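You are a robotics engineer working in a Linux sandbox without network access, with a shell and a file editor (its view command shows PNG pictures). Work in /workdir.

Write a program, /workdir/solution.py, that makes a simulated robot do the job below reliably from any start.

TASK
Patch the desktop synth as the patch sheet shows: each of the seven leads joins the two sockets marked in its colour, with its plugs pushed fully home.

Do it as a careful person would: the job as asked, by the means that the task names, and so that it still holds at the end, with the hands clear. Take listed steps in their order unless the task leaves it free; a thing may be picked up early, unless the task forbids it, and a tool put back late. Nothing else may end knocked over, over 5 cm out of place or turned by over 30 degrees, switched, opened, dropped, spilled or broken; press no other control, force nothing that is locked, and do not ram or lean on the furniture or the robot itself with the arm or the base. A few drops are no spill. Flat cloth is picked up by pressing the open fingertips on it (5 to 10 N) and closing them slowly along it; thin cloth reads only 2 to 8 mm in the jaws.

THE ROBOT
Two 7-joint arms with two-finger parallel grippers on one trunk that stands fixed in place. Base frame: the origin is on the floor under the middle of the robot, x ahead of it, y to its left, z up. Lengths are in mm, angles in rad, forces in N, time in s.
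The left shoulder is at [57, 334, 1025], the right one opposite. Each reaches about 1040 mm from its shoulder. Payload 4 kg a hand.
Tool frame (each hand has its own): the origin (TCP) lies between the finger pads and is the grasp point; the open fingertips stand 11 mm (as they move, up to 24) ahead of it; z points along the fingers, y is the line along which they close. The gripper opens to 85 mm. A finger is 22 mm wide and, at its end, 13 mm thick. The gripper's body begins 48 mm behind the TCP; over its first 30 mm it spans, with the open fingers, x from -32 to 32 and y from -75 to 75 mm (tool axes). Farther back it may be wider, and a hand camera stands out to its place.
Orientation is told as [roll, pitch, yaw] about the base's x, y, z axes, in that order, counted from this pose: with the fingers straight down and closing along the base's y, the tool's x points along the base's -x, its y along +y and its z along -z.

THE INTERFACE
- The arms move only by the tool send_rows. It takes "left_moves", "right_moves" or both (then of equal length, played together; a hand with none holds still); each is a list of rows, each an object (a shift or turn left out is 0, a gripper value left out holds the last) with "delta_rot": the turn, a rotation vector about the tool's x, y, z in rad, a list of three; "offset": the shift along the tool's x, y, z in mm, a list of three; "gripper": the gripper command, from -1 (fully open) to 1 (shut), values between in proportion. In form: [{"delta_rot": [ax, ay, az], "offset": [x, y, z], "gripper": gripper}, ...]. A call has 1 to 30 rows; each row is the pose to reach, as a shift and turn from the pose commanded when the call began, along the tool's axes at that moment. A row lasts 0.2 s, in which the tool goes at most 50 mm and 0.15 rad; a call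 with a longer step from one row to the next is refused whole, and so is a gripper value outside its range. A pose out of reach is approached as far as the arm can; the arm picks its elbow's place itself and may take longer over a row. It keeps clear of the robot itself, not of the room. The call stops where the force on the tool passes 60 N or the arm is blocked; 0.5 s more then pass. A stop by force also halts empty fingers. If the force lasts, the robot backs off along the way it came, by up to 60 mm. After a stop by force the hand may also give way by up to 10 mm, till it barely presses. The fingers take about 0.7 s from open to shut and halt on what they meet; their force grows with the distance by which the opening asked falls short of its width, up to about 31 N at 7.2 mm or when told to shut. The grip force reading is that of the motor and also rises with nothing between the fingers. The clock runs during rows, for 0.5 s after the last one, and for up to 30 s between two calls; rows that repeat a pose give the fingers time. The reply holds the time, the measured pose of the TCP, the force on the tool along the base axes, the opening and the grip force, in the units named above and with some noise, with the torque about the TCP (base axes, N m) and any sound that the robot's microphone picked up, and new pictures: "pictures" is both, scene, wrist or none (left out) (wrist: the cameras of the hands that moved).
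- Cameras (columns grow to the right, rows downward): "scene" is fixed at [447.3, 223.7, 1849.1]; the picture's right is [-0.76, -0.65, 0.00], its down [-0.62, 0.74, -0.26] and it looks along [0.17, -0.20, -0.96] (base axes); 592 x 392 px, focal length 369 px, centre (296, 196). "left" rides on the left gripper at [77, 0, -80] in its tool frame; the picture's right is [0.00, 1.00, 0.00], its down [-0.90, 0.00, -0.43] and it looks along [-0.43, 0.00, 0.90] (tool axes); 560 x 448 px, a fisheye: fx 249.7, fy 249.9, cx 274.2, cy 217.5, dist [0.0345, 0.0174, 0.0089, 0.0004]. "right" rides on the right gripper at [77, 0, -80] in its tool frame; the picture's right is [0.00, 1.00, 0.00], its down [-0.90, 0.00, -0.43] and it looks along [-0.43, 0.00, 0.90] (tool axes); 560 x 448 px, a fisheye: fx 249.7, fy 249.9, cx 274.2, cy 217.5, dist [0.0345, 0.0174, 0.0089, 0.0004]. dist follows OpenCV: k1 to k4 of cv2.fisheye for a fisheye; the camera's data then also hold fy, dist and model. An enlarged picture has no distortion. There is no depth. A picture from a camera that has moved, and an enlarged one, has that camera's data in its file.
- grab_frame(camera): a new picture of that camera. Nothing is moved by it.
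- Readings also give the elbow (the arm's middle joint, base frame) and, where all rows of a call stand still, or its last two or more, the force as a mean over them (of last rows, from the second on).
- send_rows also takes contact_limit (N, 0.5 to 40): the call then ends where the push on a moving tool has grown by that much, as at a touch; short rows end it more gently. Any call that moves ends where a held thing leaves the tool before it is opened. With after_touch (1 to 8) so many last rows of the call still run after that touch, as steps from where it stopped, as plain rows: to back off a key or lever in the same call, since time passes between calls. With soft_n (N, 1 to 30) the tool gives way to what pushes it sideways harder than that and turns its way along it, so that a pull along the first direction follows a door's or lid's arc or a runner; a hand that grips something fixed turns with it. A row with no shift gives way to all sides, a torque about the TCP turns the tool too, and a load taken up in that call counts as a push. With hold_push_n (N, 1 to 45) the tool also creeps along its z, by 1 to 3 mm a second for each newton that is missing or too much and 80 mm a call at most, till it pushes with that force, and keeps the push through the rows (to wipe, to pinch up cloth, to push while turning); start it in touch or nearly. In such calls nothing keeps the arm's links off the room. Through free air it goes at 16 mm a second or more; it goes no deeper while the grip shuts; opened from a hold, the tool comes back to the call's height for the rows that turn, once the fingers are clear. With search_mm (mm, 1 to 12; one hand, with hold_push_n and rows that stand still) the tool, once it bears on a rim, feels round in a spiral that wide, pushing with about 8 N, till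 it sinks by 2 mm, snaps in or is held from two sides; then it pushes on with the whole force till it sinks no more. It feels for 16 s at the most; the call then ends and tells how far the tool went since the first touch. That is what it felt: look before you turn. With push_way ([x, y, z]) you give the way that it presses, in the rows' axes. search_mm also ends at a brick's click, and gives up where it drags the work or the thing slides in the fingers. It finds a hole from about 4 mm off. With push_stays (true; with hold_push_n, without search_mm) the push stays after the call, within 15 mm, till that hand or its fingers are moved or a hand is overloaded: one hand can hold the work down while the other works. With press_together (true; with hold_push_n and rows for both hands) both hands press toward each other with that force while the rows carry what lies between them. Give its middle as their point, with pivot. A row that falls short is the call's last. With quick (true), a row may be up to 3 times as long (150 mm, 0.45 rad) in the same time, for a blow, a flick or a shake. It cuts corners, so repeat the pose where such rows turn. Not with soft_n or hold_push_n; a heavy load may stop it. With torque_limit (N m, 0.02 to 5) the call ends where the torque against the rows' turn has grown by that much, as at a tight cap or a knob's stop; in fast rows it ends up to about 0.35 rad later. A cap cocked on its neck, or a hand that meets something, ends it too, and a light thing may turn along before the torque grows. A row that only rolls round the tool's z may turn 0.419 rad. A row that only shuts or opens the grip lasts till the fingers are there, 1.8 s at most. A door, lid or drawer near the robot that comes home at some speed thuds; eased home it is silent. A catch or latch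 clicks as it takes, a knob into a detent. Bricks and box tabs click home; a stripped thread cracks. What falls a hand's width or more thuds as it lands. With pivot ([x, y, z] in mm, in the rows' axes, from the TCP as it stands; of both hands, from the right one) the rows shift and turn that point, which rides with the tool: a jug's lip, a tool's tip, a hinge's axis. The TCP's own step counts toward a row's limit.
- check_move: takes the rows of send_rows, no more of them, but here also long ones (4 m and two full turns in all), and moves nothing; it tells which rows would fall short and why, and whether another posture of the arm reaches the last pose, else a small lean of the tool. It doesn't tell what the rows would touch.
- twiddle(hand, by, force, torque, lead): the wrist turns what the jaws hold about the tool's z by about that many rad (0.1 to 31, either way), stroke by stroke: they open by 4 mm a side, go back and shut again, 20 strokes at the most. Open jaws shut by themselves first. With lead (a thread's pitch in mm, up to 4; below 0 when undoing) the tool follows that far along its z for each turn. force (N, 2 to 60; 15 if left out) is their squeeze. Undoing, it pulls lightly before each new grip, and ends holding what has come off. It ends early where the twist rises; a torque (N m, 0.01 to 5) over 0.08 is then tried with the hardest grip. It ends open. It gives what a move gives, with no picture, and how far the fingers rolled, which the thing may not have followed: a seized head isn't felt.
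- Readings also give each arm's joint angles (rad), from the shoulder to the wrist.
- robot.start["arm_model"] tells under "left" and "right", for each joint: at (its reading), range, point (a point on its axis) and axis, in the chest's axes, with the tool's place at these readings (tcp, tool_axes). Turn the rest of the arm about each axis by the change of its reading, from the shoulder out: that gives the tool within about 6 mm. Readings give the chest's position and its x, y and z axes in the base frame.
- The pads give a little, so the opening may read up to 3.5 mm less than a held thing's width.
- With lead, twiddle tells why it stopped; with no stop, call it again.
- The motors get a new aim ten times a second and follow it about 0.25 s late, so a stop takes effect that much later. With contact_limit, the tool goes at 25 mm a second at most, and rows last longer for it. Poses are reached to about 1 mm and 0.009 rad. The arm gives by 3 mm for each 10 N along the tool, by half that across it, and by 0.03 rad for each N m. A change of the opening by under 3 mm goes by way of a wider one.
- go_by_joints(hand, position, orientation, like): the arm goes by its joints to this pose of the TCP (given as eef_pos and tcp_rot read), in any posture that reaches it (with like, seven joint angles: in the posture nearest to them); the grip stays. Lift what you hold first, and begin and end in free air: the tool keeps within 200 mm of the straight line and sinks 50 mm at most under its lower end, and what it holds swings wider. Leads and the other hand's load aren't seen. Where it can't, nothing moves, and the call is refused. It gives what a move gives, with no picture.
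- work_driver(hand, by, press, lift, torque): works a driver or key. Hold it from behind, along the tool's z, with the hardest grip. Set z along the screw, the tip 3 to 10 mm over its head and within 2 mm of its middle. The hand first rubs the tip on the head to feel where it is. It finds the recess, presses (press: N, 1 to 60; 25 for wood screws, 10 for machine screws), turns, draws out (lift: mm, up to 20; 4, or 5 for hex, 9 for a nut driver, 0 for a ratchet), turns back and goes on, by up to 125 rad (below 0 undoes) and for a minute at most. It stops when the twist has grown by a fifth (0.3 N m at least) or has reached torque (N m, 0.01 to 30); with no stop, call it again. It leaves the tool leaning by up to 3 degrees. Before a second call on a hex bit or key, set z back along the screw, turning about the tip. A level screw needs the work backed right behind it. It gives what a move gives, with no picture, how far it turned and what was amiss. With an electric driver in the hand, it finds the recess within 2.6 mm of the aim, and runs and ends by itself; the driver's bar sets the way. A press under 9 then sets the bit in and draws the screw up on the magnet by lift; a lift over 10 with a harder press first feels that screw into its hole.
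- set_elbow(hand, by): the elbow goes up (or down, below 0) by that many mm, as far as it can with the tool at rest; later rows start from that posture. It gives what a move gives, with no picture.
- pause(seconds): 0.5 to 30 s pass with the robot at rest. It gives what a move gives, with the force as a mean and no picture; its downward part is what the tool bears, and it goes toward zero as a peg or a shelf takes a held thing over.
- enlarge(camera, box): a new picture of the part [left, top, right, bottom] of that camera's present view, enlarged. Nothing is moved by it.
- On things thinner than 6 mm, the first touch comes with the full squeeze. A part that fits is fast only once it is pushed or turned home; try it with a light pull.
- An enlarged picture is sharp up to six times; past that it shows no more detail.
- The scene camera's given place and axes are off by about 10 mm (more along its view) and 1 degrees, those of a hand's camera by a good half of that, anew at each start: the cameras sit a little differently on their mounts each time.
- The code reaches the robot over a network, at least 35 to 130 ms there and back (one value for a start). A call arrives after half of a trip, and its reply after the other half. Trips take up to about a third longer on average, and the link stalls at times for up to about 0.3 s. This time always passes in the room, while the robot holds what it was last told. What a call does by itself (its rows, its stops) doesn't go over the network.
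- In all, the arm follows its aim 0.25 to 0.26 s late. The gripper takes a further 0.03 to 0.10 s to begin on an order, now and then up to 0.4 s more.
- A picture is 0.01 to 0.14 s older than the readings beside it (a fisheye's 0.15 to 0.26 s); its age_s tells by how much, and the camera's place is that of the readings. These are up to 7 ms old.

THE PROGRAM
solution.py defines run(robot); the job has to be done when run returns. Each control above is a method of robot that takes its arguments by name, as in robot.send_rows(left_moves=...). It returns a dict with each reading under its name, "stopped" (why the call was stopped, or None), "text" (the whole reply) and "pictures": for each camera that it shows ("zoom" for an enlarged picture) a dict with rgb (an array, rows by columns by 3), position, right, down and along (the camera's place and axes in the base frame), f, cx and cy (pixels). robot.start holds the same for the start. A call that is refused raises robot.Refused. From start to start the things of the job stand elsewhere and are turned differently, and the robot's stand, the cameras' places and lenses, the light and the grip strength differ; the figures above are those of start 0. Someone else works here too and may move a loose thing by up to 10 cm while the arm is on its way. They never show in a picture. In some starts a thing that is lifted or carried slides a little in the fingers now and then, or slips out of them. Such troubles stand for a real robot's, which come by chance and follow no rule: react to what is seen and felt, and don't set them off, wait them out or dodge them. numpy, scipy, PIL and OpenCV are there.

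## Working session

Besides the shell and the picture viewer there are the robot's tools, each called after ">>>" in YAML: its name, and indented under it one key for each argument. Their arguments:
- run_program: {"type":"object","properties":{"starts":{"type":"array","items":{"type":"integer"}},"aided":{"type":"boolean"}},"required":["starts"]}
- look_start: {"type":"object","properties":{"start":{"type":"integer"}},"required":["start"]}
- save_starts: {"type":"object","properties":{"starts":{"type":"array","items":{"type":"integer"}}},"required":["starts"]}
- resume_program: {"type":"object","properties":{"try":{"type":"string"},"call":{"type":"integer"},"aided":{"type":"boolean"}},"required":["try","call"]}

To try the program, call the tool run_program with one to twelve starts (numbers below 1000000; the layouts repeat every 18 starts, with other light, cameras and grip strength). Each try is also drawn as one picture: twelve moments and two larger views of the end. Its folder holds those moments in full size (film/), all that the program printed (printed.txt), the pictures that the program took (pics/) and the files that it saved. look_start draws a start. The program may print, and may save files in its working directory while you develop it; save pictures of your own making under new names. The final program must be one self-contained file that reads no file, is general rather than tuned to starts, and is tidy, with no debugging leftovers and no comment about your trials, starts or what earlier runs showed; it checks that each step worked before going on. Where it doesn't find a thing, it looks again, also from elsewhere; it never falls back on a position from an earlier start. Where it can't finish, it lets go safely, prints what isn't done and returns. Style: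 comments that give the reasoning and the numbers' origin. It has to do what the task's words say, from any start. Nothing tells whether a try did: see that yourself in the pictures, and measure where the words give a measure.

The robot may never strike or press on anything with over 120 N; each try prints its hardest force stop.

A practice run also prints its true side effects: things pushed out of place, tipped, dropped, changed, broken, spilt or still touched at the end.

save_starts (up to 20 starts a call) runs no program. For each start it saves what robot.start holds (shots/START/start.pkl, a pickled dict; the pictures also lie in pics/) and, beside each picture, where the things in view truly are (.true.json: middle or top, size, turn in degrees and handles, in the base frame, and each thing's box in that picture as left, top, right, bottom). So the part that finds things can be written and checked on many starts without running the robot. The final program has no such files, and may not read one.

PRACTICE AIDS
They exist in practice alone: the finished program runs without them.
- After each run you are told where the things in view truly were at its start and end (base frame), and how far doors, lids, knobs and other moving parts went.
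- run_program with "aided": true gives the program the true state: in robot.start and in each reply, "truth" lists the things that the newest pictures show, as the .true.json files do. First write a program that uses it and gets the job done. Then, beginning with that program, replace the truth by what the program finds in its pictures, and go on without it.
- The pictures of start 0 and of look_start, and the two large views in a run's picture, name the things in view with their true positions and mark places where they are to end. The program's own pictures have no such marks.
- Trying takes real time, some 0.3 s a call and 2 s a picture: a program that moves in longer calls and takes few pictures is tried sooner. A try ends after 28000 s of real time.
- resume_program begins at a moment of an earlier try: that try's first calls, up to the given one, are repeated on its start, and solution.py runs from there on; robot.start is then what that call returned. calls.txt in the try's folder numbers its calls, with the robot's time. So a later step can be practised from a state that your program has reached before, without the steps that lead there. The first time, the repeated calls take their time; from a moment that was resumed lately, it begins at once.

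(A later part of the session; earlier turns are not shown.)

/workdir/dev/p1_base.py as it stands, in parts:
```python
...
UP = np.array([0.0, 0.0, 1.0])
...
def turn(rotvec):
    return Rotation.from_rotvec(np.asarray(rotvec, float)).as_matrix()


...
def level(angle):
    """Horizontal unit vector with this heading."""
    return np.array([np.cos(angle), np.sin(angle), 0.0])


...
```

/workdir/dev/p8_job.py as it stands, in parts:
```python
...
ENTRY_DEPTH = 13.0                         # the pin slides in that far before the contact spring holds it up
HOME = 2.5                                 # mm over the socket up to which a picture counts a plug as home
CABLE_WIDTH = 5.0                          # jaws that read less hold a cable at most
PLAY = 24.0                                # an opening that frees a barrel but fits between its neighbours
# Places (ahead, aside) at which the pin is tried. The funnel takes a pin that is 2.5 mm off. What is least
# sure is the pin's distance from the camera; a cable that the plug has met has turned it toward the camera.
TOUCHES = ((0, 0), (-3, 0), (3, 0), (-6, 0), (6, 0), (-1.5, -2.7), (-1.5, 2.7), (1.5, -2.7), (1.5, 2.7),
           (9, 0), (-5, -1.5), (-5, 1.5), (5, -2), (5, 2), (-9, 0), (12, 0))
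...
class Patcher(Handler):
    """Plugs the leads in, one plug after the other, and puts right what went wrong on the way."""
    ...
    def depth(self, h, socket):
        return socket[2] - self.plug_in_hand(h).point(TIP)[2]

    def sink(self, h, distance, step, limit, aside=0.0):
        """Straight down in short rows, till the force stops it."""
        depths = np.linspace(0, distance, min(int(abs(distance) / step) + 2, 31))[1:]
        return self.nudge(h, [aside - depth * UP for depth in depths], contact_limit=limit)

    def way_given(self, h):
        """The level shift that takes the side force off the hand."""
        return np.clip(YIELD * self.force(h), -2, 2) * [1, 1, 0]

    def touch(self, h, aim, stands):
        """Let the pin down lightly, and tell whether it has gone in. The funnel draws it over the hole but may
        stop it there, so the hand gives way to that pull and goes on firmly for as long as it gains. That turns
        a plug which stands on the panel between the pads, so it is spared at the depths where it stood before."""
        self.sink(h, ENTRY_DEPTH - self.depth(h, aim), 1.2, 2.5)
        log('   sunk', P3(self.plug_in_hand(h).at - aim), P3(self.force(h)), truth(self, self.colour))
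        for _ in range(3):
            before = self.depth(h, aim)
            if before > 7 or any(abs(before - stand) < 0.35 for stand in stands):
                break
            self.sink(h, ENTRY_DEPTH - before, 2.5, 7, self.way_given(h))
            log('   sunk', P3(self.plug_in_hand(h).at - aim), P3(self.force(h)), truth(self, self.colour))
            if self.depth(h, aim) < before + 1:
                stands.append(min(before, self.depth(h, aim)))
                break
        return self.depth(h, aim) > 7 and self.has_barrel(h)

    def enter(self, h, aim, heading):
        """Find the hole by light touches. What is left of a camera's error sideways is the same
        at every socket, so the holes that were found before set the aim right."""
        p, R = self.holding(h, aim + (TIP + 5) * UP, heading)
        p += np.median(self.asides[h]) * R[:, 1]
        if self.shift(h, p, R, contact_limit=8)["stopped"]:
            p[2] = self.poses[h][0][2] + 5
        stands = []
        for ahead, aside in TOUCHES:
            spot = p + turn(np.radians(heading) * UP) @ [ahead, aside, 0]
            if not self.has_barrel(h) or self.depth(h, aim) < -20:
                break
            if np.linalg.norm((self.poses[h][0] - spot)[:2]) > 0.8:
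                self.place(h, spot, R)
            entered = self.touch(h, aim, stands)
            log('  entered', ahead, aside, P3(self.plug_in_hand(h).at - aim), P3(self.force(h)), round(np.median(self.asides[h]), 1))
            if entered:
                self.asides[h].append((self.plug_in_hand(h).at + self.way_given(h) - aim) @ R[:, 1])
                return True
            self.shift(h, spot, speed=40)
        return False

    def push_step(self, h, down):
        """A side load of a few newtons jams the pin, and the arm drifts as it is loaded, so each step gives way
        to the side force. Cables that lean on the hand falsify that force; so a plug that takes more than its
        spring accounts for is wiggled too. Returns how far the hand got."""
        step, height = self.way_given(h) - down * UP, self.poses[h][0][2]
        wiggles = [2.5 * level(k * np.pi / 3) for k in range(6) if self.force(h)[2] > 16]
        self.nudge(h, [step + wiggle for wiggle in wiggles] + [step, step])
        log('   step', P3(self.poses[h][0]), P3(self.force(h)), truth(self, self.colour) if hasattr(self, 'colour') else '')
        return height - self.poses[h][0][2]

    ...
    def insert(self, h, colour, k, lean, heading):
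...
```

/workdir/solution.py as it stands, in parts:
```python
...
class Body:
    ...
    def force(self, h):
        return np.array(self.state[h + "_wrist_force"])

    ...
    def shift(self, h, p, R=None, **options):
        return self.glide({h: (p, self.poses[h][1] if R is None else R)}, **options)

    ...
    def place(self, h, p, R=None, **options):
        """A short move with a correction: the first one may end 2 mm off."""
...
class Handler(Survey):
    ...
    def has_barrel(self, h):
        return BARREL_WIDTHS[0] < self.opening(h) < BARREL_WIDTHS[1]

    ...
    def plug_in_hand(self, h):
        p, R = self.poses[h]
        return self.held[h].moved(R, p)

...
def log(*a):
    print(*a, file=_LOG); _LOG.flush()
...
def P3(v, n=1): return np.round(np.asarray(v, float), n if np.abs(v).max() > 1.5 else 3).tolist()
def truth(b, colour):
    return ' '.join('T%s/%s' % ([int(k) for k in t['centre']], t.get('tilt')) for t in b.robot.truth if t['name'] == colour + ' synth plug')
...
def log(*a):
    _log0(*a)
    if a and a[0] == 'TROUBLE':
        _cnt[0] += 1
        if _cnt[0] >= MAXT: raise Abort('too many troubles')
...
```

```bash
cd /workdir; ls runs | tail -30; for d in runs/028_start301 runs/028_start289; do echo == $d; grep -n -E "LEAD|sunk|entered|in hand|TROUBLE" $d/log.txt | cut -c1-230 | awk 'BEGIN{p=0} /LEAD/{print} /in hand/{print} /sunk|entered|TROUBLE/{print}' | sed -n 1,400p | grep -A60 -E "LEAD (orange|yellow)" | head -120; done
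```

```text
025_start301
025_start309
025_start314
025_start316
025_start317
025_start319
025_start321
025_start327
025_start334
025_start337
025_start355
025_start373
026_start301
026_start314
026_start316
026_start317
026_start319
026_start321
026_start337
026_start373
027_start301
027_start317
027_start319
027_start321
027_start337
027_start355
028_start289
028_start301
028_start307
028_start373
== runs/028_start301
74:LEAD yellow {'left': 1, 'right': 11} t 107.9
98:TROUBLE yellow the right fingers met something beside the yellow plug t 140.3
200:  in hand left [14.0, -0.0, 42.3] 42 -> [([-0.4, -5.2, -0.2], 0.93), ([-0.4, -5.3, -0.2], 0.93), ([-0.4, -5.3, -0.2], 0.93), ([-0.4, -5.4, -0.2], 0.93), ([5.4, -4.1, -0.4], 0.64)] 3 T[721, -166, 913]/0 T[740, -51, 916]/2
201:TROUBLE yellow the yellow plug has slid in the left jaws t 255.5
272:  in hand left [17.8, -0.0, 36.8] 39 -> [([2.0, -8.0, 0.0], 0.91), ([2.0, -8.1, 0.0], 0.85), ([2.1, -8.1, 0.0], 0.91), ([2.1, -8.1, 0.0], 0.91), ([1.9, -6.6, 0.0], 0.85)] 0 T[721, -167, 916]/1 T[739, -48, 913]/2
277:   sunk [1.6, -1.5, 24.9] [0.8, -0.8, 0.1] T[721, -167, 916]/1 T[736, -47, 828]/2
279:   sunk [1.8, -1.3, 19.3] [0.0, -2.2, 2.9] T[721, -167, 916]/1 T[736, -47, 823]/2
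280:  entered 0 0 [1.8, -1.3, 19.3] [0.0, -2.2, 2.9] 0.0
307:  in hand right [17.5, 0.0, 36.2] 39 -> [([1.6, -1.5, 0.3], 0.81), ([1.434, -0.98, 0.352], 0.85), ([1.6, -1.6, 0.3], 0.81), ([1.6, -1.6, 0.3], 0.78), ([3.7, 2.3, 0.5], 0.59)] 1 T[697, -130, 914]/1 T[737, -48, 803]/0
312:   sunk [-0.2, 0.1, 27.3] [0.0, 0.6, 0.9] T[696, -131, 832]/1 T[737, -48, 803]/0
314:   sunk [1.1, 0.1, 17.6] [1.6, 1.4, 2.4] T[697, -131, 822]/1 T[737, -48, 803]/0
315:  entered 0 0 [1.1, 0.1, 17.6] [1.6, 1.4, 2.4] 0.0
337:LEAD green {'left': 10, 'right': 3} t 386.1
446:  in hand left [17.9, 0.0, 39.6] 38 -> [([-1.2, -3.8, -0.4], 0.81), ([-1.2, -3.8, -0.4], 0.81), ([-1.2, -3.8, -0.4], 0.81), ([0.8, -6.6, -0.3], 0.7), ([6.9, -5.5, -0.3], 0.46)] 2 T[697, -95, 916]/2 T[678, -210, 913]/1
450:   sunk [-1.0, 0.4, 20.6] [-1.2, -1.4, 0.2] T[694, -90, 823]/2 T[678, -210, 914]/1
451:  entered 0 0 [-1.0, 0.4, 20.6] [-1.2, -1.4, 0.2] -0.4
479:  in hand right [16.6, 0.0, 30.9] 37 -> [([1.064, 0.685, 0.845], 0.91), ([-2.3, 6.5, -0.3], 0.45), ([1.068, 0.658, 0.843], 0.91), ([1.076, 0.642, 0.841], 0.91), ([0.8, 3.7, 1.1], 0.61)] 3 T[695, -91, 803]/0 T[743, -129, 912]/1
484:   sunk [-0.3, 0.3, 26.8] [1.1, -0.9, -0.1] T[695, -91, 803]/0 T[743, -127, 831]/1
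486:   sunk [0.3, -0.1, 18.0] [1.5, 0.0, 2.7] T[695, -91, 803]/0 T[744, -128, 823]/0
487:  entered 0 0 [0.3, -0.1, 18.0] [1.5, 0.0, 2.7] -0.3
509:LEAD orange {'left': 6, 'right': 15} t 552.8
604:  in hand left [24.4, -0.0, 30.8] 49 -> [([0.1, -3.5, 0.1], 0.87), ([0.1, -3.5, 0.1], 0.87), ([0.1, -3.5, 0.1], 0.87), ([0.1, -3.6, 0.1], 0.8), ([4.1, -2.9, 0.2], 0.69)] 0 
609:   sunk [-0.7, 0.8, 29.5] [-0.8, 0.4, 0.4] 
611:   sunk [-0.3, 0.8, 30.8] [0.2, -0.3, 0.0] 
612:  entered 0 0 [-0.3, 0.8, 30.8] [0.2, -0.3, 0.0] -0.7
616:   sunk [-1.9, 3.3, 31.0] [0.0, 0.1, 0.3] 
617:  entered -3 0 [-1.9, 3.3, 31.0] [0.0, 0.1, 0.3] -0.7
621:   sunk [2.3, -2.8, 31.1] [-0.4, -0.4, 2.1] 
622:  entered 3 0 [2.3, -2.8, 31.1] [-0.4, -0.4, 2.1] -0.7
626:   sunk [-4.6, 3.5, 31.1] [0.6, -0.8, 0.6] 
627:  entered -6 0 [-4.6, 3.5, 31.1] [0.6, -0.8, 0.6] -0.7
631:   sunk [4.0, -3.8, 31.2] [-0.2, 0.0, 1.2] 
633:   sunk [4.1, -4.2, 31.2] [0.0, 0.3, 1.1] 
634:  entered 6 0 [4.1, -4.2, 31.2] [0.0, 0.3, 1.1] -0.7
639:   sunk [-3.1, -1.9, 30.2] [1.0, -0.4, 0.8] 
641:   sunk [-2.4, -1.8, 29.9] [0.9, 1.1, 1.1] 
642:  entered -1.5 -2.7 [-2.4, -1.8, 29.9] [0.9, 1.1, 1.1] -0.7
646:   sunk [0.7, 2.9, 31.0] [0.1, 0.1, 0.9] 
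647:  entered -1.5 2.7 [0.7, 2.9, 31.0] [0.1, 0.1, 0.9] -0.7
651:   sunk [-1.1, -4.6, 31.0] [0.5, 0.5, 0.5] 
652:  entered 1.5 -2.7 [-1.1, -4.6, 31.0] [0.5, 0.5, 0.5] -0.7
656:   sunk [3.9, -0.1, 30.9] [0.5, -0.1, 0.4] 
657:  entered 1.5 2.7 [3.9, -0.1, 30.9] [0.5, -0.1, 0.4] -0.7
662:   sunk [7.0, -5.0, 31.0] [2.0, -0.7, 1.1] 
663:  entered 9 0 [7.0, -5.0, 31.0] [2.0, -0.7, 1.1] -0.7
667:   sunk [-5.4, 2.1, 31.0] [0.5, -0.8, 0.0] 
668:  entered -5 -1.5 [-5.4, 2.1, 31.0] [0.5, -0.8, 0.0] -0.7
672:   sunk [-3.5, 3.7, 31.0] [0.0, -0.3, 0.2] 
673:  entered -5 1.5 [-3.5, 3.7, 31.0] [0.0, -0.3, 0.2] -0.7
678:   sunk [1.5, -4.4, 31.0] [0.3, -0.4, 0.3] 
679:  entered 5 -2 [1.5, -4.4, 31.0] [0.3, -0.4, 0.3] -0.7
683:   sunk [4.9, -2.8, 31.0] [0.1, 0.2, 1.5] 
684:  entered 5 2 [4.9, -2.8, 31.0] [0.1, 0.2, 1.5] -0.7
688:   sunk [-6.6, 4.9, 30.9] [-0.3, -1.0, 0.8] 
689:  entered -9 0 [-6.6, 4.9, 30.9] [-0.3, -1.0, 0.8] -0.7
694:   sunk [8.2, -8.9, 31.2] [0.7, 0.0, 1.5] 
695:  entered 12 0 [8.2, -8.9, 31.2] [0.7, 0.0, 1.5] -0.7
700:TROUBLE orange the orange plug did not go into its socket t 729.9
706:  in hand left [23.3, 0.1, 31.9] 49 -> [([0.045, 0.208, 0.177], 0.76), ([-0.0, -2.7, 0.4], 0.62), ([0.057, 0.124, 0.193], 0.82), ([0.058, 0.191, 0.174], 0.82), ([4.0, -1.4, 0.3], 0.66)] 2 
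710:   sunk [0.4, -1.8, 28.9] [-1.0, 1.3, 0.1] 
712:   sunk [0.2, -1.0, 20.0] [-1.6, 0.8, 2.9] 
713:  entered 0 0 [0.2, -1.0, 20.0] [-1.6, 0.8, 2.9] -0.7
742:  in hand right [18.3, -0.0, 35.2] 42 -> [([0.784, -0.965, 0.588], 0.93), ([-4.3, -2.4, 0.5], 0.72), ([0.79, -1.01, 0.585], 0.93), ([0.789, -0.987, 0.587], 0.93), ([4.2, -0.3, 0.6], 0.78)] 0 
744:TROUBLE orange injected: hold given up t 791.2
845:TROUBLE orange the dangling orange plug moves away from the left hand t 901.9
1124:TROUBLE orange the orange plug hung too far askew to be held well t 1077.4
1327:TROUBLE orange the orange plug hung too far askew to be held well t 1213.3
1378:TROUBLE orange the dangling orange plug does not keep still t 1250.4
1464:TROUBLE orange the orange plug hung too far askew to be held well t 1304.5
1596:TROUBLE orange the dangling orange plug moves away from the left hand t 1387.6
1684:TROUBLE orange the dangling orange plug moves away from the left hand t 1443.7
1695:LEAD blue {'left': 5, 'right': 14} t 1468.0
1784:  in hand left [15.2, -0.0, 35.7] 38 -> [([-1.3, -3.0, -0.3], 0.67), ([-1.3, -3.0, -0.3], 0.55), ([-1.3, -3.0, -0.3], 0.67), ([0.1, 3.5, 0.2], 0.71), ([0.0, 3.6, 0.2], 0.63)] 0 T[735, -324, 914]/1 T[751, -208, 912]/3
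1787:   sunk [-1.2, 0.3, 21.7] [-0.6, -1.6, 0.7] T[735, -324, 914]/1 T[748, -206, 824]/3
1788:  entered 0 0 [-1.2, 0.3, 21.7] [-0.6, -1.6, 0.7] -0.8
1820:  in hand right [15.5, 0.0, 38.7] 38 -> [([0.1, -3.3, 0.5], 0.81), ([0.2, -3.6, 0.5], 0.75), ([0.4, -4.0, 0.5], 0.79), ([2.8, -0.4, 0.7], 0.72), ([2.9, -0.6, 0.6], 0.72)] 0 T[707, -251, 914]/1 T[750, -207, 803]/0
1822:TROUBLE blue injected: hold given up t 1622.9
1922:TROUBLE blue the dangling blue plug moves away from the left hand t 1732.1
2011:TROUBLE blue the dangling blue plug moves away from the left hand t 1794.8
2105:TROUBLE blue the blue plug hung too far askew to be held well t 1853.1
2174:TROUBLE blue the blue plug hung too far askew to be held well t 1899.1
--
2538:LEAD orange {'left': 6, 'right': 15} t 2179.2
2664:  in hand left [19.7, -0.0, 37.3] 41 -> [([-2.9, -4.2, -0.0], 0.66), ([-2.5, -5.4, 0.0], 0.66), ([-0.2, -1.6, -0.1], 0.69), ([-0.2, -1.7, -0.1], 0.62), ([11.5, -9.2, 0.2], 0.31)] 2 
2667:   sunk [-1.3, -0.4, 27.7] [-0.2, 0.0, 0.0] 
2669:   sunk [-1.2, -0.9, 27.7] [-0.6, 0.7, 0.7] 
2670:  entered 0 0 [-1.2, -0.9, 27.7] [-0.6, 0.7, 0.7] -0.9
2675:   sunk [-1.5, 1.6, 27.5] [-0.2, -1.1, 0.8] 
2676:  entered -3 0 [-1.5, 1.6, 27.5] [-0.2, -1.1, 0.8] -0.9
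2680:   sunk [2.5, -3.6, 27.7] [0.8, -0.1, -0.1] 
2681:  entered 3 0 [2.5, -3.6, 27.7] [0.8, -0.1, -0.1] -0.9
2685:   sunk [-5.0, 4.6, 27.3] [-0.6, 0.0, 1.6] 
2687:   sunk [-4.5, 4.1, 27.1] [0.1, 0.0, 0.9] 
2688:  entered -6 0 [-4.5, 4.1, 27.1] [0.1, 0.0, 0.9] -0.9
2692:   sunk [2.8, -5.5, 27.9] [-0.2, 0.0, -0.5] 
2693:  entered 6 0 [2.8, -5.5, 27.9] [-0.2, 0.0, -0.5] -0.9
2698:   sunk [-2.2, -0.6, 27.8] [-0.5, -0.1, 0.2] 
2699:  entered -1.5 -2.7 [-2.2, -0.6, 27.8] [-0.5, -0.1, 0.2] -0.9
2703:   sunk [-0.2, 1.6, 27.9] [-0.6, 0.2, 0.4] 
2704:  entered -1.5 2.7 [-0.2, 1.6, 27.9] [-0.6, 0.2, 0.4] -0.9
2708:   sunk [-1.2, -3.8, 28.0] [1.5, 0.6, 1.4] 
2709:  entered 1.5 -2.7 [-1.2, -3.8, 28.0] [1.5, 0.6, 1.4] -0.9
2713:   sunk [2.3, 0.9, 28.2] [0.1, -0.2, 0.5] 
2715:   sunk [2.4, 0.6, 28.3] [0.2, -0.3, 0.8] 
2716:  entered 1.5 2.7 [2.4, 0.6, 28.3] [0.2, -0.3, 0.8] -0.9
2720:   sunk [6.4, -8.1, 28.0] [0.6, -0.4, 0.0] 
2721:  entered 9 0 [6.4, -8.1, 28.0] [0.6, -0.4, 0.0] -0.9
2726:   sunk [-5.5, 0.8, 28.0] [-0.5, 0.1, 1.5] 
2727:  entered -5 -1.5 [-5.5, 0.8, 28.0] [-0.5, 0.1, 1.5] -0.9
2731:   sunk [-3.5, 5.2, 26.7] [0.1, -0.9, 1.7] 
2733:   sunk [-2.8, 4.5, 26.4] [-0.4, -1.4, 1.4] 
2734:  entered -5 1.5 [-2.8, 4.5, 26.4] [-0.4, -1.4, 1.4] -0.9
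2739:   sunk [2.5, -7.0, 28.1] [0.1, 0.6, 1.2] 
2740:  entered 5 -2 [2.5, -7.0, 28.1] [0.1, 0.6, 1.2] -0.9
2744:   sunk [4.8, -2.6, 28.2] [-0.6, 0.2, -0.5] 
2745:  entered 5 2 [4.8, -2.6, 28.2] [-0.6, 0.2, -0.5] -0.9
2749:   sunk [-6.8, 4.5, 27.9] [0.2, 0.1, 0.9] 
2750:  entered -9 0 [-6.8, 4.5, 27.9] [0.2, 0.1, 0.9] -0.9
2755:   sunk [8.4, -8.5, 28.2] [0.0, 0.9, 1.2] 
2756:  entered 12 0 [8.4, -8.5, 28.2] [0.0, 0.9, 1.2] -0.9
== runs/028_start289
75:LEAD yellow {'left': 1, 'right': 11} t 94.0
175:  in hand left [16.0, 0.0, 37.9] 38 -> [([1.7, -5.5, -0.2], 0.82), ([-4.2, 6.4, 0.3], 0.66), ([1.8, -5.8, -0.2], 0.82), ([-0.3, 6.9, 0.3], 0.58), ([-0.8, 9.5, 0.5], 0.53)] 0 T[732, -52, 911]/0 T[719, -167, 914]/1
179:   sunk [0.8, -1.4, 22.9] [2.4, -0.4, -1.4] T[730, -50, 827]/1 T[719, -167, 915]/1
180:  entered 0 0 [0.8, -1.4, 22.9] [2.4, -0.4, -1.4] 0.0
210:  in hand right [21.2, 0.0, 37.5] 40 -> [([2.6, -6.4, 0.9], 0.72), ([1.5, -4.3, 0.8], 0.71), ([2.6, -6.4, 0.9], 0.73), ([2.7, -6.6, 0.9], 0.78), ([1.9, -0.0, 1.0], 0.62)] 3 T[731, -50, 803]/0 T[684, -125, 910]/1
214:   sunk [-0.1, -0.8, 27.5] [0.7, 0.5, -0.2] T[731, -50, 803]/0 T[683, -130, 831]/1
216:   sunk [0.8, -0.2, 27.5] [-0.7, -0.7, 1.3] T[731, -50, 803]/0 T[684, -129, 831]/1
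217:  entered 0 0 [0.8, -0.2, 27.5] [-0.7, -0.7, 1.3] 0.0
221:   sunk [-2.0, -1.3, 27.6] [1.0, 0.8, 0.6] T[731, -50, 803]/0 T[681, -131, 832]/1
222:  entered -3 0 [-2.0, -1.3, 27.6] [1.0, 0.8, 0.6] 0.0
226:   sunk [1.6, 2.9, 28.9] [-0.8, -0.6, 1.0] T[731, -50, 803]/0 T[685, -126, 833]/1
228:   sunk [1.7, 3.2, 28.7] [-1.1, -0.2, 0.5] T[731, -50, 803]/0 T[685, -126, 833]/1
229:  entered 3 0 [1.7, 3.2, 28.7] [-1.1, -0.2, 0.5] 0.0
233:   sunk [-5.5, -3.1, 29.0] [0.2, 0.7, -0.3] T[731, -50, 803]/0 T[677, -133, 833]/1
234:  entered -6 0 [-5.5, -3.1, 29.0] [0.2, 0.7, -0.3] 0.0
239:   sunk [4.9, 1.4, 28.7] [0.1, -0.6, 0.5] T[731, -50, 803]/0 T[688, -128, 833]/1
240:  entered 6 0 [4.9, 1.4, 28.7] [0.1, -0.6, 0.5] 0.0
244:   sunk [0.9, -3.0, 28.8] [-0.7, 0.6, 0.3] T[731, -50, 803]/0 T[684, -132, 833]/1
245:  entered -1.5 -2.7 [0.9, -3.0, 28.8] [-0.7, 0.6, 0.3] 0.0
249:   sunk [-1.3, 1.2, 26.7] [0.3, -1.3, 0.0] T[731, -50, 803]/0 T[681, -128, 831]/0
251:   sunk [-1.4, 0.2, 18.8] [2.3, -0.3, 1.3] T[731, -50, 803]/0 T[682, -129, 823]/1
252:  entered -1.5 2.7 [-1.4, 0.2, 18.8] [2.3, -0.3, 1.3] 0.0
274:LEAD green {'left': 10, 'right': 3} t 289.4
370:  in hand left [19.5, -0.0, 35.9] 38 -> [([0.325, 0.753, 0.066], 0.67), ([0.7, -1.7, 0.0], 0.8), ([0.601, -1.232, 0.027], 0.67), ([0.599, -1.231, 0.029], 0.67), ([0.588, -1.166, 0.033], 0.73)] 1 T[668, -208, 916]/2 T[683, -91,
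375:   sunk [0.7, 0.4, 21.9] [0.7, -0.8, 1.5] T[668, -207, 916]/2 T[683, -88, 825]/1
376:  entered 0 0 [0.7, 0.4, 21.9] [0.7, -0.8, 1.5] 0.0
406:  in hand right [15.1, 0.0, 41.8] 38 -> [([1.8, -3.3, 0.2], 0.93), ([1.8, -3.4, 0.2], 0.93), ([1.8, -3.4, 0.2], 0.93), ([1.8, -3.3, 0.2], 0.93), ([1.8, -3.4, 0.2], 0.93)] 3 T[727, -133, 913]/2 T[683, -89, 803]/1
410:   sunk [-0.2, 0.8, 27.5] [1.3, 0.8, 0.9] T[725, -132, 832]/2 T[683, -89, 803]/1
412:   sunk [0.8, 1.2, 18.6] [1.8, 2.0, 2.8] T[727, -132, 824]/3 T[683, -89, 803]/0
413:  entered 0 0 [0.8, 1.2, 18.6] [1.8, 2.0, 2.8] 0.1
439:LEAD orange {'left': 6, 'right': 15} t 456.4
533:  in hand left [21.6, -0.0, 34.6] 41 -> [([0.3, -2.0, 0.1], 0.65), ([0.3, -2.0, 0.1], 0.65), ([0.3, -2.0, 0.1], 0.65), ([3.5, -2.0, 0.1], 0.66), ([3.5, -2.1, 0.1], 0.66)] 1 
537:   sunk [-0.2, -1.4, 30.3] [0.4, 0.4, 1.3] 
539:   sunk [-0.3, -1.1, 29.7] [-0.4, 0.8, 0.6] 
540:  entered 0 0 [-0.3, -1.1, 29.7] [-0.4, 0.8, 0.6] 0.0
544:   sunk [-1.0, 1.2, 20.1] [1.2, -0.2, 0.8] 
545:  entered -3 0 [-1.0, 1.2, 20.1] [1.2, -0.2, 0.8] 0.0
573:  in hand right [15.1, -0.0, 36.0] 38 -> [([2.4, -4.1, 0.4], 0.91), ([-1.3, 2.8, -1.9], 0.66), ([2.4, -4.1, 0.4], 0.91), ([2.4, -4.1, 0.4], 0.91), ([4.7, -2.7, 0.5], 0.81)] 0 
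575:TROUBLE orange injected: hold given up t 610.6
629:  in hand left [18.8, -0.0, 37.4] 42 -> [([-0.364, -1.488, -0.107], 0.69), ([-0.4, -1.5, -0.1], 0.69), ([-0.4, -1.5, -0.1], 0.69), ([-0.4, -1.5, -0.1], 0.69), ([3.0, 0.3, -0.1], 0.66)] 1 
633:   sunk [-0.6, 1.0, 19.9] [1.7, 0.9, 0.2] 
634:  entered 0 0 [-0.6, 1.0, 19.9] [1.7, 0.9, 0.2] 0.3
662:  in hand right [17.9, 0.0, 37.5] 39 -> [([1.9, -4.1, 0.5], 0.91), ([1.9, -4.1, 0.5], 0.91), ([1.9, -4.1, 0.5], 0.85), ([1.9, -4.1, 0.5], 0.91), ([7.1, -1.8, 0.6], 0.52)] 0 
667:   sunk [0.7, 0.4, 25.5] [1.6, -0.7, 0.8] 
669:   sunk [1.3, 0.6, 19.5] [1.2, -2.7, 1.7] 
670:  entered 0 0 [1.3, 0.6, 19.5] [1.2, -2.7, 1.7] 0.2
692:LEAD blue {'left': 5, 'right': 14} t 763.4
776:  in hand left [18.8, -0.0, 38.6] 38 -> [([-0.0, -2.2, -0.4], 0.83), ([0.0, -2.2, -0.4], 0.83), ([0.0, -2.2, -0.4], 0.83), ([0.0, -2.2, -0.4], 0.83), ([1.9, 1.8, -0.1], 0.53)] 2 T[708, -328, 911]/1 T[724, -211, 913]/1
781:   sunk [1.6, 0.2, 22.7] [0.0, -0.7, -1.0] T[708, -328, 911]/1 T[725, -209, 825]/1
782:  entered 0 0 [1.6, 0.2, 22.7] [0.0, -0.7, -1.0] 0.5
812:  in hand right [18.3, 0.0, 36.0] 38 -> [([2.2, -0.7, 0.6], 0.83), ([-2.0, -3.2, 0.4], 0.61), ([2.2, -0.8, 0.5], 0.83), ([2.2, -0.8, 0.6], 0.83), ([2.2, -0.8, 0.5], 0.83)] 2 T[675, -250, 913]/1 T[725, -210, 803]/0
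814:TROUBLE blue injected: hold given up t 908.5
881:TROUBLE blue the blue plug hung too far askew to be held well t 994.8
921:TROUBLE blue the dangling blue plug does not keep still t 1027.2
977:  in hand left [23.6, -0.0, 34.0] 52 -> [([-0.7, -4.7, 0.1], 0.6), ([-0.7, -4.7, 0.1], 0.6), ([-0.7, -4.7, 0.1], 0.6), ([3.7, -7.4, -0.1], 0.55), ([3.6, -7.2, -0.1], 0.54)] 1 T[729, -214, 913]/1 T[713, -326, 911]/1
980:   sunk [-0.1, 0.9, 29.5] [-0.7, 0.7, 0.3] T[726, -210, 832]/1 T[713, -326, 911]/1
982:   sunk [-0.8, 0.7, 19.3] [-1.9, 1.3, 3.6] T[725, -210, 822]/0 T[713, -326, 911]/1
983:  entered 0 0 [-0.8, 0.7, 19.3] [-1.9, 1.3, 3.6] 0.6
1016:  in hand right [17.6, 0.0, 38.3] 38 -> [([2.2, -3.6, 0.5], 0.78), ([0.553, -1.216, 0.694], 0.66), ([2.3, -4.0, 0.4], 0.78), ([2.2, -3.3, 0.5], 0.8), ([4.3, -1.8, 0.5], 0.72)] 3 T[725, -210, 803]/0 T[679, -249, 914]/1
1019:   sunk [-0.4, 1.0, 17.7] [0.8, -0.4, -0.1] T[725, -210, 803]/0 T[677, -248, 822]/0
1020:  entered 0 0 [-0.4, 1.0, 17.7] [0.8, -0.4, -0.1] 0.1
```

```bash
cd /workdir; diff dev/old024/p8_job.py dev/p8_job.py | grep -n "^<" | head -120; cat dev/final.py
```

```text
4:< # Places (ahead, aside) at which the pin is tried. The funnel takes a pin that is 3 mm off. What is least
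5:< # sure is the pin's distance from the camera, and the closing pads tend to nudge the plug ahead.
6:< TOUCHES = ((-1, 0), (-4, 0), (2.5, 0), (-7, 0), (5.5, 0), (-1, 3), (-1, -3), (-10, 0), (8.5, 0))
19:<         """The plug may have slid between the pads. Along its axis that shows clearly; toward the camera
20:<         only a large slide does, and its pitch is left as it was seen from two sides."""
26:<         old = self.held[h]
27:<         frame = np.array([old.way, np.cross([0, 1, 0], old.way), [0, 1, 0]])
41:<         scores = pattern_scores(view, colour, (old.point(MIDDLE) + slides @ frame) @ R.T + p,
42:<                                 np.tile(R @ old.way, (len(slides), 1)))
43:<         slid = old.moved(np.eye(3), slides[np.argmax(scores - np.sum((slides / [40, 20, 1]) ** 2, 1))] @ frame)
44:<         fits = []
45:<         for start, spread in ((old, 0.15), (slid, 1.5)):
46:<             def prior(at, way):
47:<                 slide = frame @ ((at - p) @ R - start.at * [1, 0, 1])
48:<                 return np.r_[slide / [3, spread, 1], (way @ R - old.way) / 0.005]
49:<             fit = fit_plug(view, start.moved(R, p), prior, lambda points: behind_fingers(view.at, (p, R), points))
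50:<             fits.append(fit.moved(R.T, -R.T @ p))
51:<         log('  in hand', h, P3(old.at), round(self.pitch(h)), '->', [(P3(frame @ (k.at - old.at)), round(float(k.score), 2)) for k in fits], truth(self, colour))
52:<         fit = fits[int(fits[1].score > fits[0].score + 0.2 and np.linalg.norm(fits[1].at - old.at) > 3)]
53:<         if fit.score > 0.5:
54:<             self.held[h] = Plug(fit.at, old.way, old.score)
69:<     def sink(self, h, distance, step, limit):
73:<         down = self.poses[h][1].T @ -UP
74:<         rows = [{"offset": (k * down).tolist()} for k in np.linspace(0, distance, int(abs(distance) / step) + 2)[1:]]
75:<         return self.note(self.robot.send_rows(**{h + "_moves": rows}, contact_limit=limit))
76:< 
77:<     def touch_places(self, depths):
78:<         """A pin that came down on the funnel's rim sank a little deeper: the hole is next to that place."""
79:<         yield from TOUCHES
80:<         deepest = max(depths, key=depths.get)
81:<         if depths[deepest] > np.median(list(depths.values())) + 1:
82:<             yield from map(tuple, deepest + 2.7 * np.array([[-1, 0], [0, -1], [0, 1], [1, 0]]))
108:<         """Find the hole by light touches."""
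115:<         depths = {}
116:<         for ahead, aside in self.touch_places(depths):
121:<             self.sink(h, ENTRY_DEPTH - self.depth(h, aim), 2.5, 7)
122:<             log('  entered', ahead, aside, P3(self.plug_in_hand(h).at - aim), P3(self.force(h)))
123:<             depths[ahead, aside] = self.depth(h, aim)
124:<             if depths[ahead, aside] > 7 and self.has_barrel(h):
131:<         step, height = np.clip(YIELD * self.force(h), -2, 2) * [1, 1, 0] - down * UP, self.poses[h][0][2]
135:<         snaps = self.heard["snap"]
142:<         """Straight up: the spring lets go at 15 N, and the synth's weight holds it down."""
147:<         if self.depth(h, socket) > -3:
148:<             self.sink(h, -self.depth(h, socket) - 30, 3.0, 40)
149:<         self.heard["pop"] = pops           # only pops that were not meant are counted
150:<         if self.depth(h, socket) > -3:
151:<             self.note_socket(k, colour)
163:<             raise Trouble(f"the {colour} plug does not come out of its socket")
164:<         self.note_socket(k)
168:<         self.measure_in_hand(h, colour, view)
173:<         if self.enter(h, aim, heading):
178:<         if k not in self.seated:
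179:<             self.held[h].score = 0.0
188:<         options = sorted((*self.stance(h, k, leans), h) for h in hands for leans in ((28, 32), (38, 44, 50)))
194:<         """Plug the next plug in; with two to go, the hand that waits is the one nearer the robot's middle."""
import re,ast,sys
parts='p0_head p1_base p2_arm p3_view p4_plug p4b_sheet p5_move p6_survey p7_hand p8_job p9_run'.split()
src=''.join(open(f'/workdir/dev/{p}.py').read().rstrip('\n')+('\n\n' if p=='p0_head' else '\n\n\n') for p in parts).rstrip('\n')+'\n'
out=[l for l in src.split('\n') if not re.match(r'\s*log\(',l) and not l.endswith('# log')]
src='\n'.join(out); tree=ast.parse(src)
for w in ('log(','truth','P3(','open(','self.colour ','self.colour)'):
    for i,l in enumerate(out):
        if re.search(r'(?<![\w.])'+re.escape(w),l): print('LEFT',i+1,l)
# unused names
words=re.findall(r'[A-Za-z_]\w*',re.sub(r'#.*','',src)); from collections import Counter; c=Counter(words)
for n in ast.walk(tree):
    if isinstance(n,(ast.FunctionDef,ast.ClassDef)) and c[n.name]<2 and n.name!='run': print('unused def',n.name)
    if isinstance(n,ast.FunctionDef):
        st={x.id for x in ast.walk(n) if isinstance(x,ast.Name) and isinstance(x.ctx,ast.Store)}|{a.arg for a in n.args.args}
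        ld={x.id for x in ast.walk(n) if isinstance(x,ast.Name) and isinstance(x.ctx,ast.Load)}
        u=st-ld-{'_','self'}
        if u: print('unused in',n.name,n.lineno,u)
    if isinstance(n,ast.Attribute) and isinstance(n.ctx,ast.Store) and c[n.attr]<2: print('unused attr',n.attr)
for n in tree.body:
    if isinstance(n,ast.Assign):
        for x in ast.walk(n.targets[0]):
            if isinstance(x,ast.Name) and c[x.id]<2: print('unused const',x.id)
# undefined names
import builtins
glob={x.id for n in tree.body if isinstance(n,ast.Assign) for x in ast.walk(n) if isinstance(x,ast.Name) and isinstance(x.ctx,ast.Store)}|{n.name for n in tree.body if isinstance(n,(ast.FunctionDef,ast.ClassDef))}|{a.asname or a.name for n in tree.body if isinstance(n,(ast.Import,ast.ImportFrom)) for a in n.names}
def check(f):
    loc={x.id for x in ast.walk(f) if isinstance(x,ast.Name) and isinstance(x.ctx,ast.Store)}|{x.arg for x in ast.walk(f) if isinstance(x,ast.arg)}|{x.name for x in ast.walk(f) if isinstance(x,(ast.FunctionDef,ast.ExceptHandler))}
    for x in ast.walk(f):
        if isinstance(x,ast.Name) and x.id not in loc|glob and not hasattr(builtins,x.id): print('undefined',x.id,x.lineno)
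for n in tree.body:
    for f in (n.body if isinstance(n,ast.ClassDef) else [n]):
        if isinstance(f,ast.FunctionDef): check(f)
print([(i+1,len(l)) for i,l in enumerate(out) if len(l)>120], len(out))
open('/workdir/solution.py','w').write(src)
```

```bash
cd /workdir; mkdir -p dev/old028; cp dev/p*.py dev/old028/; python - <<'EOF'
p='dev/p8_job.py'; s=open(p).read()
a=s.index('    def touch(self, h, aim, stands):'); b=s.index('    def enter(self, h, aim, heading):')
s=s[:a]+'''    def touch(self, h, aim, depths):
        """Let the pin down lightly; returns how deep it got. The funnel draws it over the hole but may stop it
        there, so the hand gives way to that pull and goes on firmly for as long as it gains. That turns a plug
        which stands on the panel between the pads, so it is spared once the panel's depth is known."""
        panel = min(depths.values()) if len(depths) > 1 else np.inf
        self.sink(h, ENTRY_DEPTH - self.depth(h, aim), 1.2, 2.5)
        log('   sunk', P3(self.plug_in_hand(h).at - aim), P3(self.force(h)), truth(self, self.colour))
        for _ in range(3):
            before = self.depth(h, aim)
            if before > IN_HOLE or abs(before - panel) < 0.5:
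                break
            self.sink(h, ENTRY_DEPTH - before, 2.5, 7, self.way_given(h))
            log('   sunk', P3(self.plug_in_hand(h).at - aim), P3(self.force(h)), truth(self, self.colour))
            if self.depth(h, aim) < before + 1:
                break
        return max(before, self.depth(h, aim))

    def touch_places(self, depths):
        """A pin that has come down in the funnel stood deeper than on the panel: the places around it go first."""
        while len(depths) < len(TOUCHES) + 6:
            places = list(TOUCHES)
            if len(depths) > 2 and max(depths.values()) > sorted(depths.values())[1] + 0.7:
                deepest = max(depths, key=depths.get)
                places[:0] = [deepest + 1.6 * level(k * np.pi / 3)[:2] for k in (0, 3, 1, 4, 2, 5)]
            places = [place for place in places if all(np.hypot(*np.subtract(place, old)) > 1 for old in depths)]
            if not places:
                break
            yield tuple(places[0])

'''+s[b:]
old=s[s.index('        stands = []\n'):s.index('    def push_step(')]
new='''        depths = {}
        for ahead, aside in self.touch_places(depths):
            spot = p + turn(np.radians(heading) * UP) @ [ahead, aside, 0]
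            if not self.has_barrel(h) or self.depth(h, aim) < -20:
                break
            if np.linalg.norm((self.poses[h][0] - spot)[:2]) > 0.8:
                self.place(h, spot, R)
            depths[ahead, aside] = self.touch(h, aim, depths)
            log('  entered', ahead, aside, P3(self.plug_in_hand(h).at - aim), P3(self.force(h)), round(np.median(self.asides[h]), 1))
            if self.depth(h, aim) > IN_HOLE and self.has_barrel(h):
                self.asides[h].append((self.plug_in_hand(h).at + self.way_given(h) - aim) @ R[:, 1])
                return True
            self.shift(h, spot, speed=40)
        return False

'''
s=s.replace(old,new)
s=s.replace('''HOME = 2.5 ''','''IN_HOLE = 7.0                              # deeper than the funnel and the error of the pin's place together
HOME = 2.5 ''',1)
s=s.replace("The funnel takes a pin that is 2.5 mm off.","The funnel takes a pin that is 2 mm off.")
open(p,'w').write(s)
EOF
grep -n "def level" -A4 dev/p1_base.py; diff dev/old028/p8_job.py dev/p8_job.py; python dev/final.py; python - <<'EOF'
import sys; sys.path.insert(0,'/workdir')
import solution as S, numpy as np
P=S.Patcher.__new__(S.Patcher)
rng=np.random.default_rng(0)
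res=[]
for hole in [(0,1.8),(-1.6,0.9),(-5,2.8),(4.5,0),(7.5,1),(20,20),(0,-2),(1.5,0.3)]:
    depths={}; n=0; ok=False
    for a,b in P.touch_places(depths):
        n+=1; d=np.hypot(a-hole[0],b-hole[1])
        if d<1.3: ok=True;break
        depths[a,b]=(1.3 if d<2.6 else 0)+rng.normal(0,0.12)
    print(hole,n,ok)
EOF
grep -n -E "log\(|truth|self\.colour" solution.py; md5sum solution.py
```

```text
42:def level(angle):
43-    """Horizontal unit vector with this heading."""
44-    return np.array([np.cos(angle), np.sin(angle), 0.0])
45-
46-
3a4
> IN_HOLE = 7.0                              # deeper than the funnel and the error of the pin's place together
7c8
< # Places (ahead, aside) at which the pin is tried. The funnel takes a pin that is 2.5 mm off. What is least
---
> # Places (ahead, aside) at which the pin is tried. The funnel takes a pin that is 2 mm off. What is least
163,166c164,168
<     def touch(self, h, aim, stands):
<         """Let the pin down lightly, and tell whether it has gone in. The funnel draws it over the hole but may
<         stop it there, so the hand gives way to that pull and goes on firmly for as long as it gains. That turns
<         a plug which stands on the panel between the pads, so it is spared at the depths where it stood before."""
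---
>     def touch(self, h, aim, depths):
>         """Let the pin down lightly; returns how deep it got. The funnel draws it over the hole but may stop it
>         there, so the hand gives way to that pull and goes on firmly for as long as it gains. That turns a plug
>         which stands on the panel between the pads, so it is spared once the panel's depth is known."""
>         panel = min(depths.values()) if len(depths) > 1 else np.inf
171c173
<             if before > 7 or any(abs(before - stand) < 0.35 for stand in stands):
---
>             if before > IN_HOLE or abs(before - panel) < 0.5:
176d177
<                 stands.append(min(before, self.depth(h, aim)))
178c179,191
<         return self.depth(h, aim) > 7 and self.has_barrel(h)
---
>         return max(before, self.depth(h, aim))
> 
>     def touch_places(self, depths):
>         """A pin that has come down in the funnel stood deeper than on the panel: the places around it go first."""
>         while len(depths) < len(TOUCHES) + 6:
>             places = list(TOUCHES)
>             if len(depths) > 2 and max(depths.values()) > sorted(depths.values())[1] + 0.7:
>                 deepest = max(depths, key=depths.get)
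>                 places[:0] = [deepest + 1.6 * level(k * np.pi / 3)[:2] for k in (0, 3, 1, 4, 2, 5)]
>             places = [place for place in places if all(np.hypot(*np.subtract(place, old)) > 1 for old in depths)]
>             if not places:
>                 break
>             yield tuple(places[0])
187,188c200,201
<         stands = []
<         for ahead, aside in TOUCHES:
---
>         depths = {}
>         for ahead, aside in self.touch_places(depths):
194c207
<             entered = self.touch(h, aim, stands)
---
>             depths[ahead, aside] = self.touch(h, aim, depths)
196c209
<             if entered:
---
>             if self.depth(h, aim) > IN_HOLE and self.has_barrel(h):
LEFT 384 # Each colour as a line from pale (with a highlight on it) to deep, in log(R/G), log(G/B).
[] 2101
(0, 1.8) 6 True
(-1.6, 0.9) 5 True
(-5, 2.8) 12 True
(4.5, 0) 4 True
(7.5, 1) 6 True
(20, 20) 16 False
(0, -2) 6 True
(1.5, 0.3) 5 True
241:        self.rgb, self.mount, self.colours = data["rgb"], mount, {}
285:        return np.log(self.rgb.astype(np.float32).mean(-1) + 12)
384:# Each colour as a line from pale (with a highlight on it) to deep, in log(R/G), log(G/B).
395:    logs = np.log(np.asarray(rgb, np.float32) + 6)
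422:        grey = np.log(smooth.mean(-1) + 12)
8883502c5c9b8f3c5c16e83d65289979  solution.py
```

```bash
cd /workdir; cat dev/k1.py | head -40
```

```text
# kinematics-only stand-in: checks code paths and postures
import sys,pickle,json,glob,os; sys.path.insert(0,'/workdir'); os.chdir('/tmp')
import solution as S
from solution import *
LOGS=[]
S.log=lambda *a: LOGS.append(' '.join(map(str,a)))
class Fake:
    class Refused(Exception): pass
    def __init__(s,n):
        s.start=pickle.load(open(f'/workdir/shots/{n}/start.pkl','rb')); s.truth=[]
        chest=np.array(s.start['chest position']); s.arms={h:Arm(s.start['arm_model'][h],chest) for h in HANDS}
        s.q={h:np.array(s.start[h+'_joint angles']) for h in HANDS}; s.w={h:85. for h in HANDS}; s.t=0; s.worst=[]
        s.pose={h:(np.array(s.start[h+'_eef_pos']),Rotation.from_euler('xyz',s.start[h+'_tcp_rot']).as_matrix()@TOOL_ZERO) for h in HANDS}
    def reply(s,**k):
        r=dict(time=round(s.t,1),stopped=None,**k)
        for h in HANDS:
            r.update({h+'_eef_pos':s.pose[h][0],h+'_tcp_rot':Rotation.from_matrix(s.pose[h][1]@TOOL_ZERO).as_euler('xyz'),h+'_joint angles':s.q[h],h+'_width':s.w[h],h+'_wrist_force':[0,0,0]})
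        return r
    def pause(s,seconds): s.t+=seconds; return s.reply()
    def go_by_joints(s,hand,position,orientation,like):
        s.t+=1.5+abs(np.array(like)-s.q[hand]).max(); s.q[hand]=np.array(like); s.pose[hand]=(np.array(position),Rotation.from_euler('xyz',orientation).as_matrix()@TOOL_ZERO); return s.reply()
    def send_rows(s,contact_limit=None,**k):
        paths={}; dt=0
        for h in HANDS:
            if h+'_moves' not in k: continue
            row=k[h+'_moves'][-1]; p,R=s.pose[h]; off=R@np.array(row.get('offset',[0,0,0.]))
            p2,R2=p+off,R@turn(row.get('delta_rot',[0,0,0]))
            if contact_limit and contact_limit>20 and off[2]<0: p2=p+off*(1-14/-off[2])
            dt=max(dt,.2*len(k[h+'_moves']),np.linalg.norm(off)/25*bool(contact_limit))
            if 'gripper' in row: s.w[h]=max(14.,(1-row['gripper'])*42.5)
            paths[h]=s.arms[h].track(s.q[h][None],p2,R2)[:,0]; s.pose[h]=(p2,R2)
        s.t+=dt+.8
        for i in np.linspace(0,1,8):
            q=dict(s.q); q.update({h:P[int(i*(len(P)-1))] for h,P in paths.items()})
            for h in paths:
                balls=s.arms[h].balls(q[h])[0]; room=(s.b.room.distance(balls)-RADII); o=s.arms[OTHER[h]].balls(q[OTHER[h]])[0]
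                apart=(np.linalg.norm(balls[:,None]-o,axis=-1)-RADII[:,None]-RADII).min()
                fr=[f.name for f in __import__('traceback').extract_stack()[:-1] if f.name not in('glide','travel','shift','thread','swing_to','place')][-1]
                s.worst.append((fr,h,round(room[4:].min()),round(apart),round(float(s.arms[h].slack(q[h]).min()),2),round(float(q[h][3]),2),round(float(q[h][5]),2)))
        for h,P in paths.items():
```

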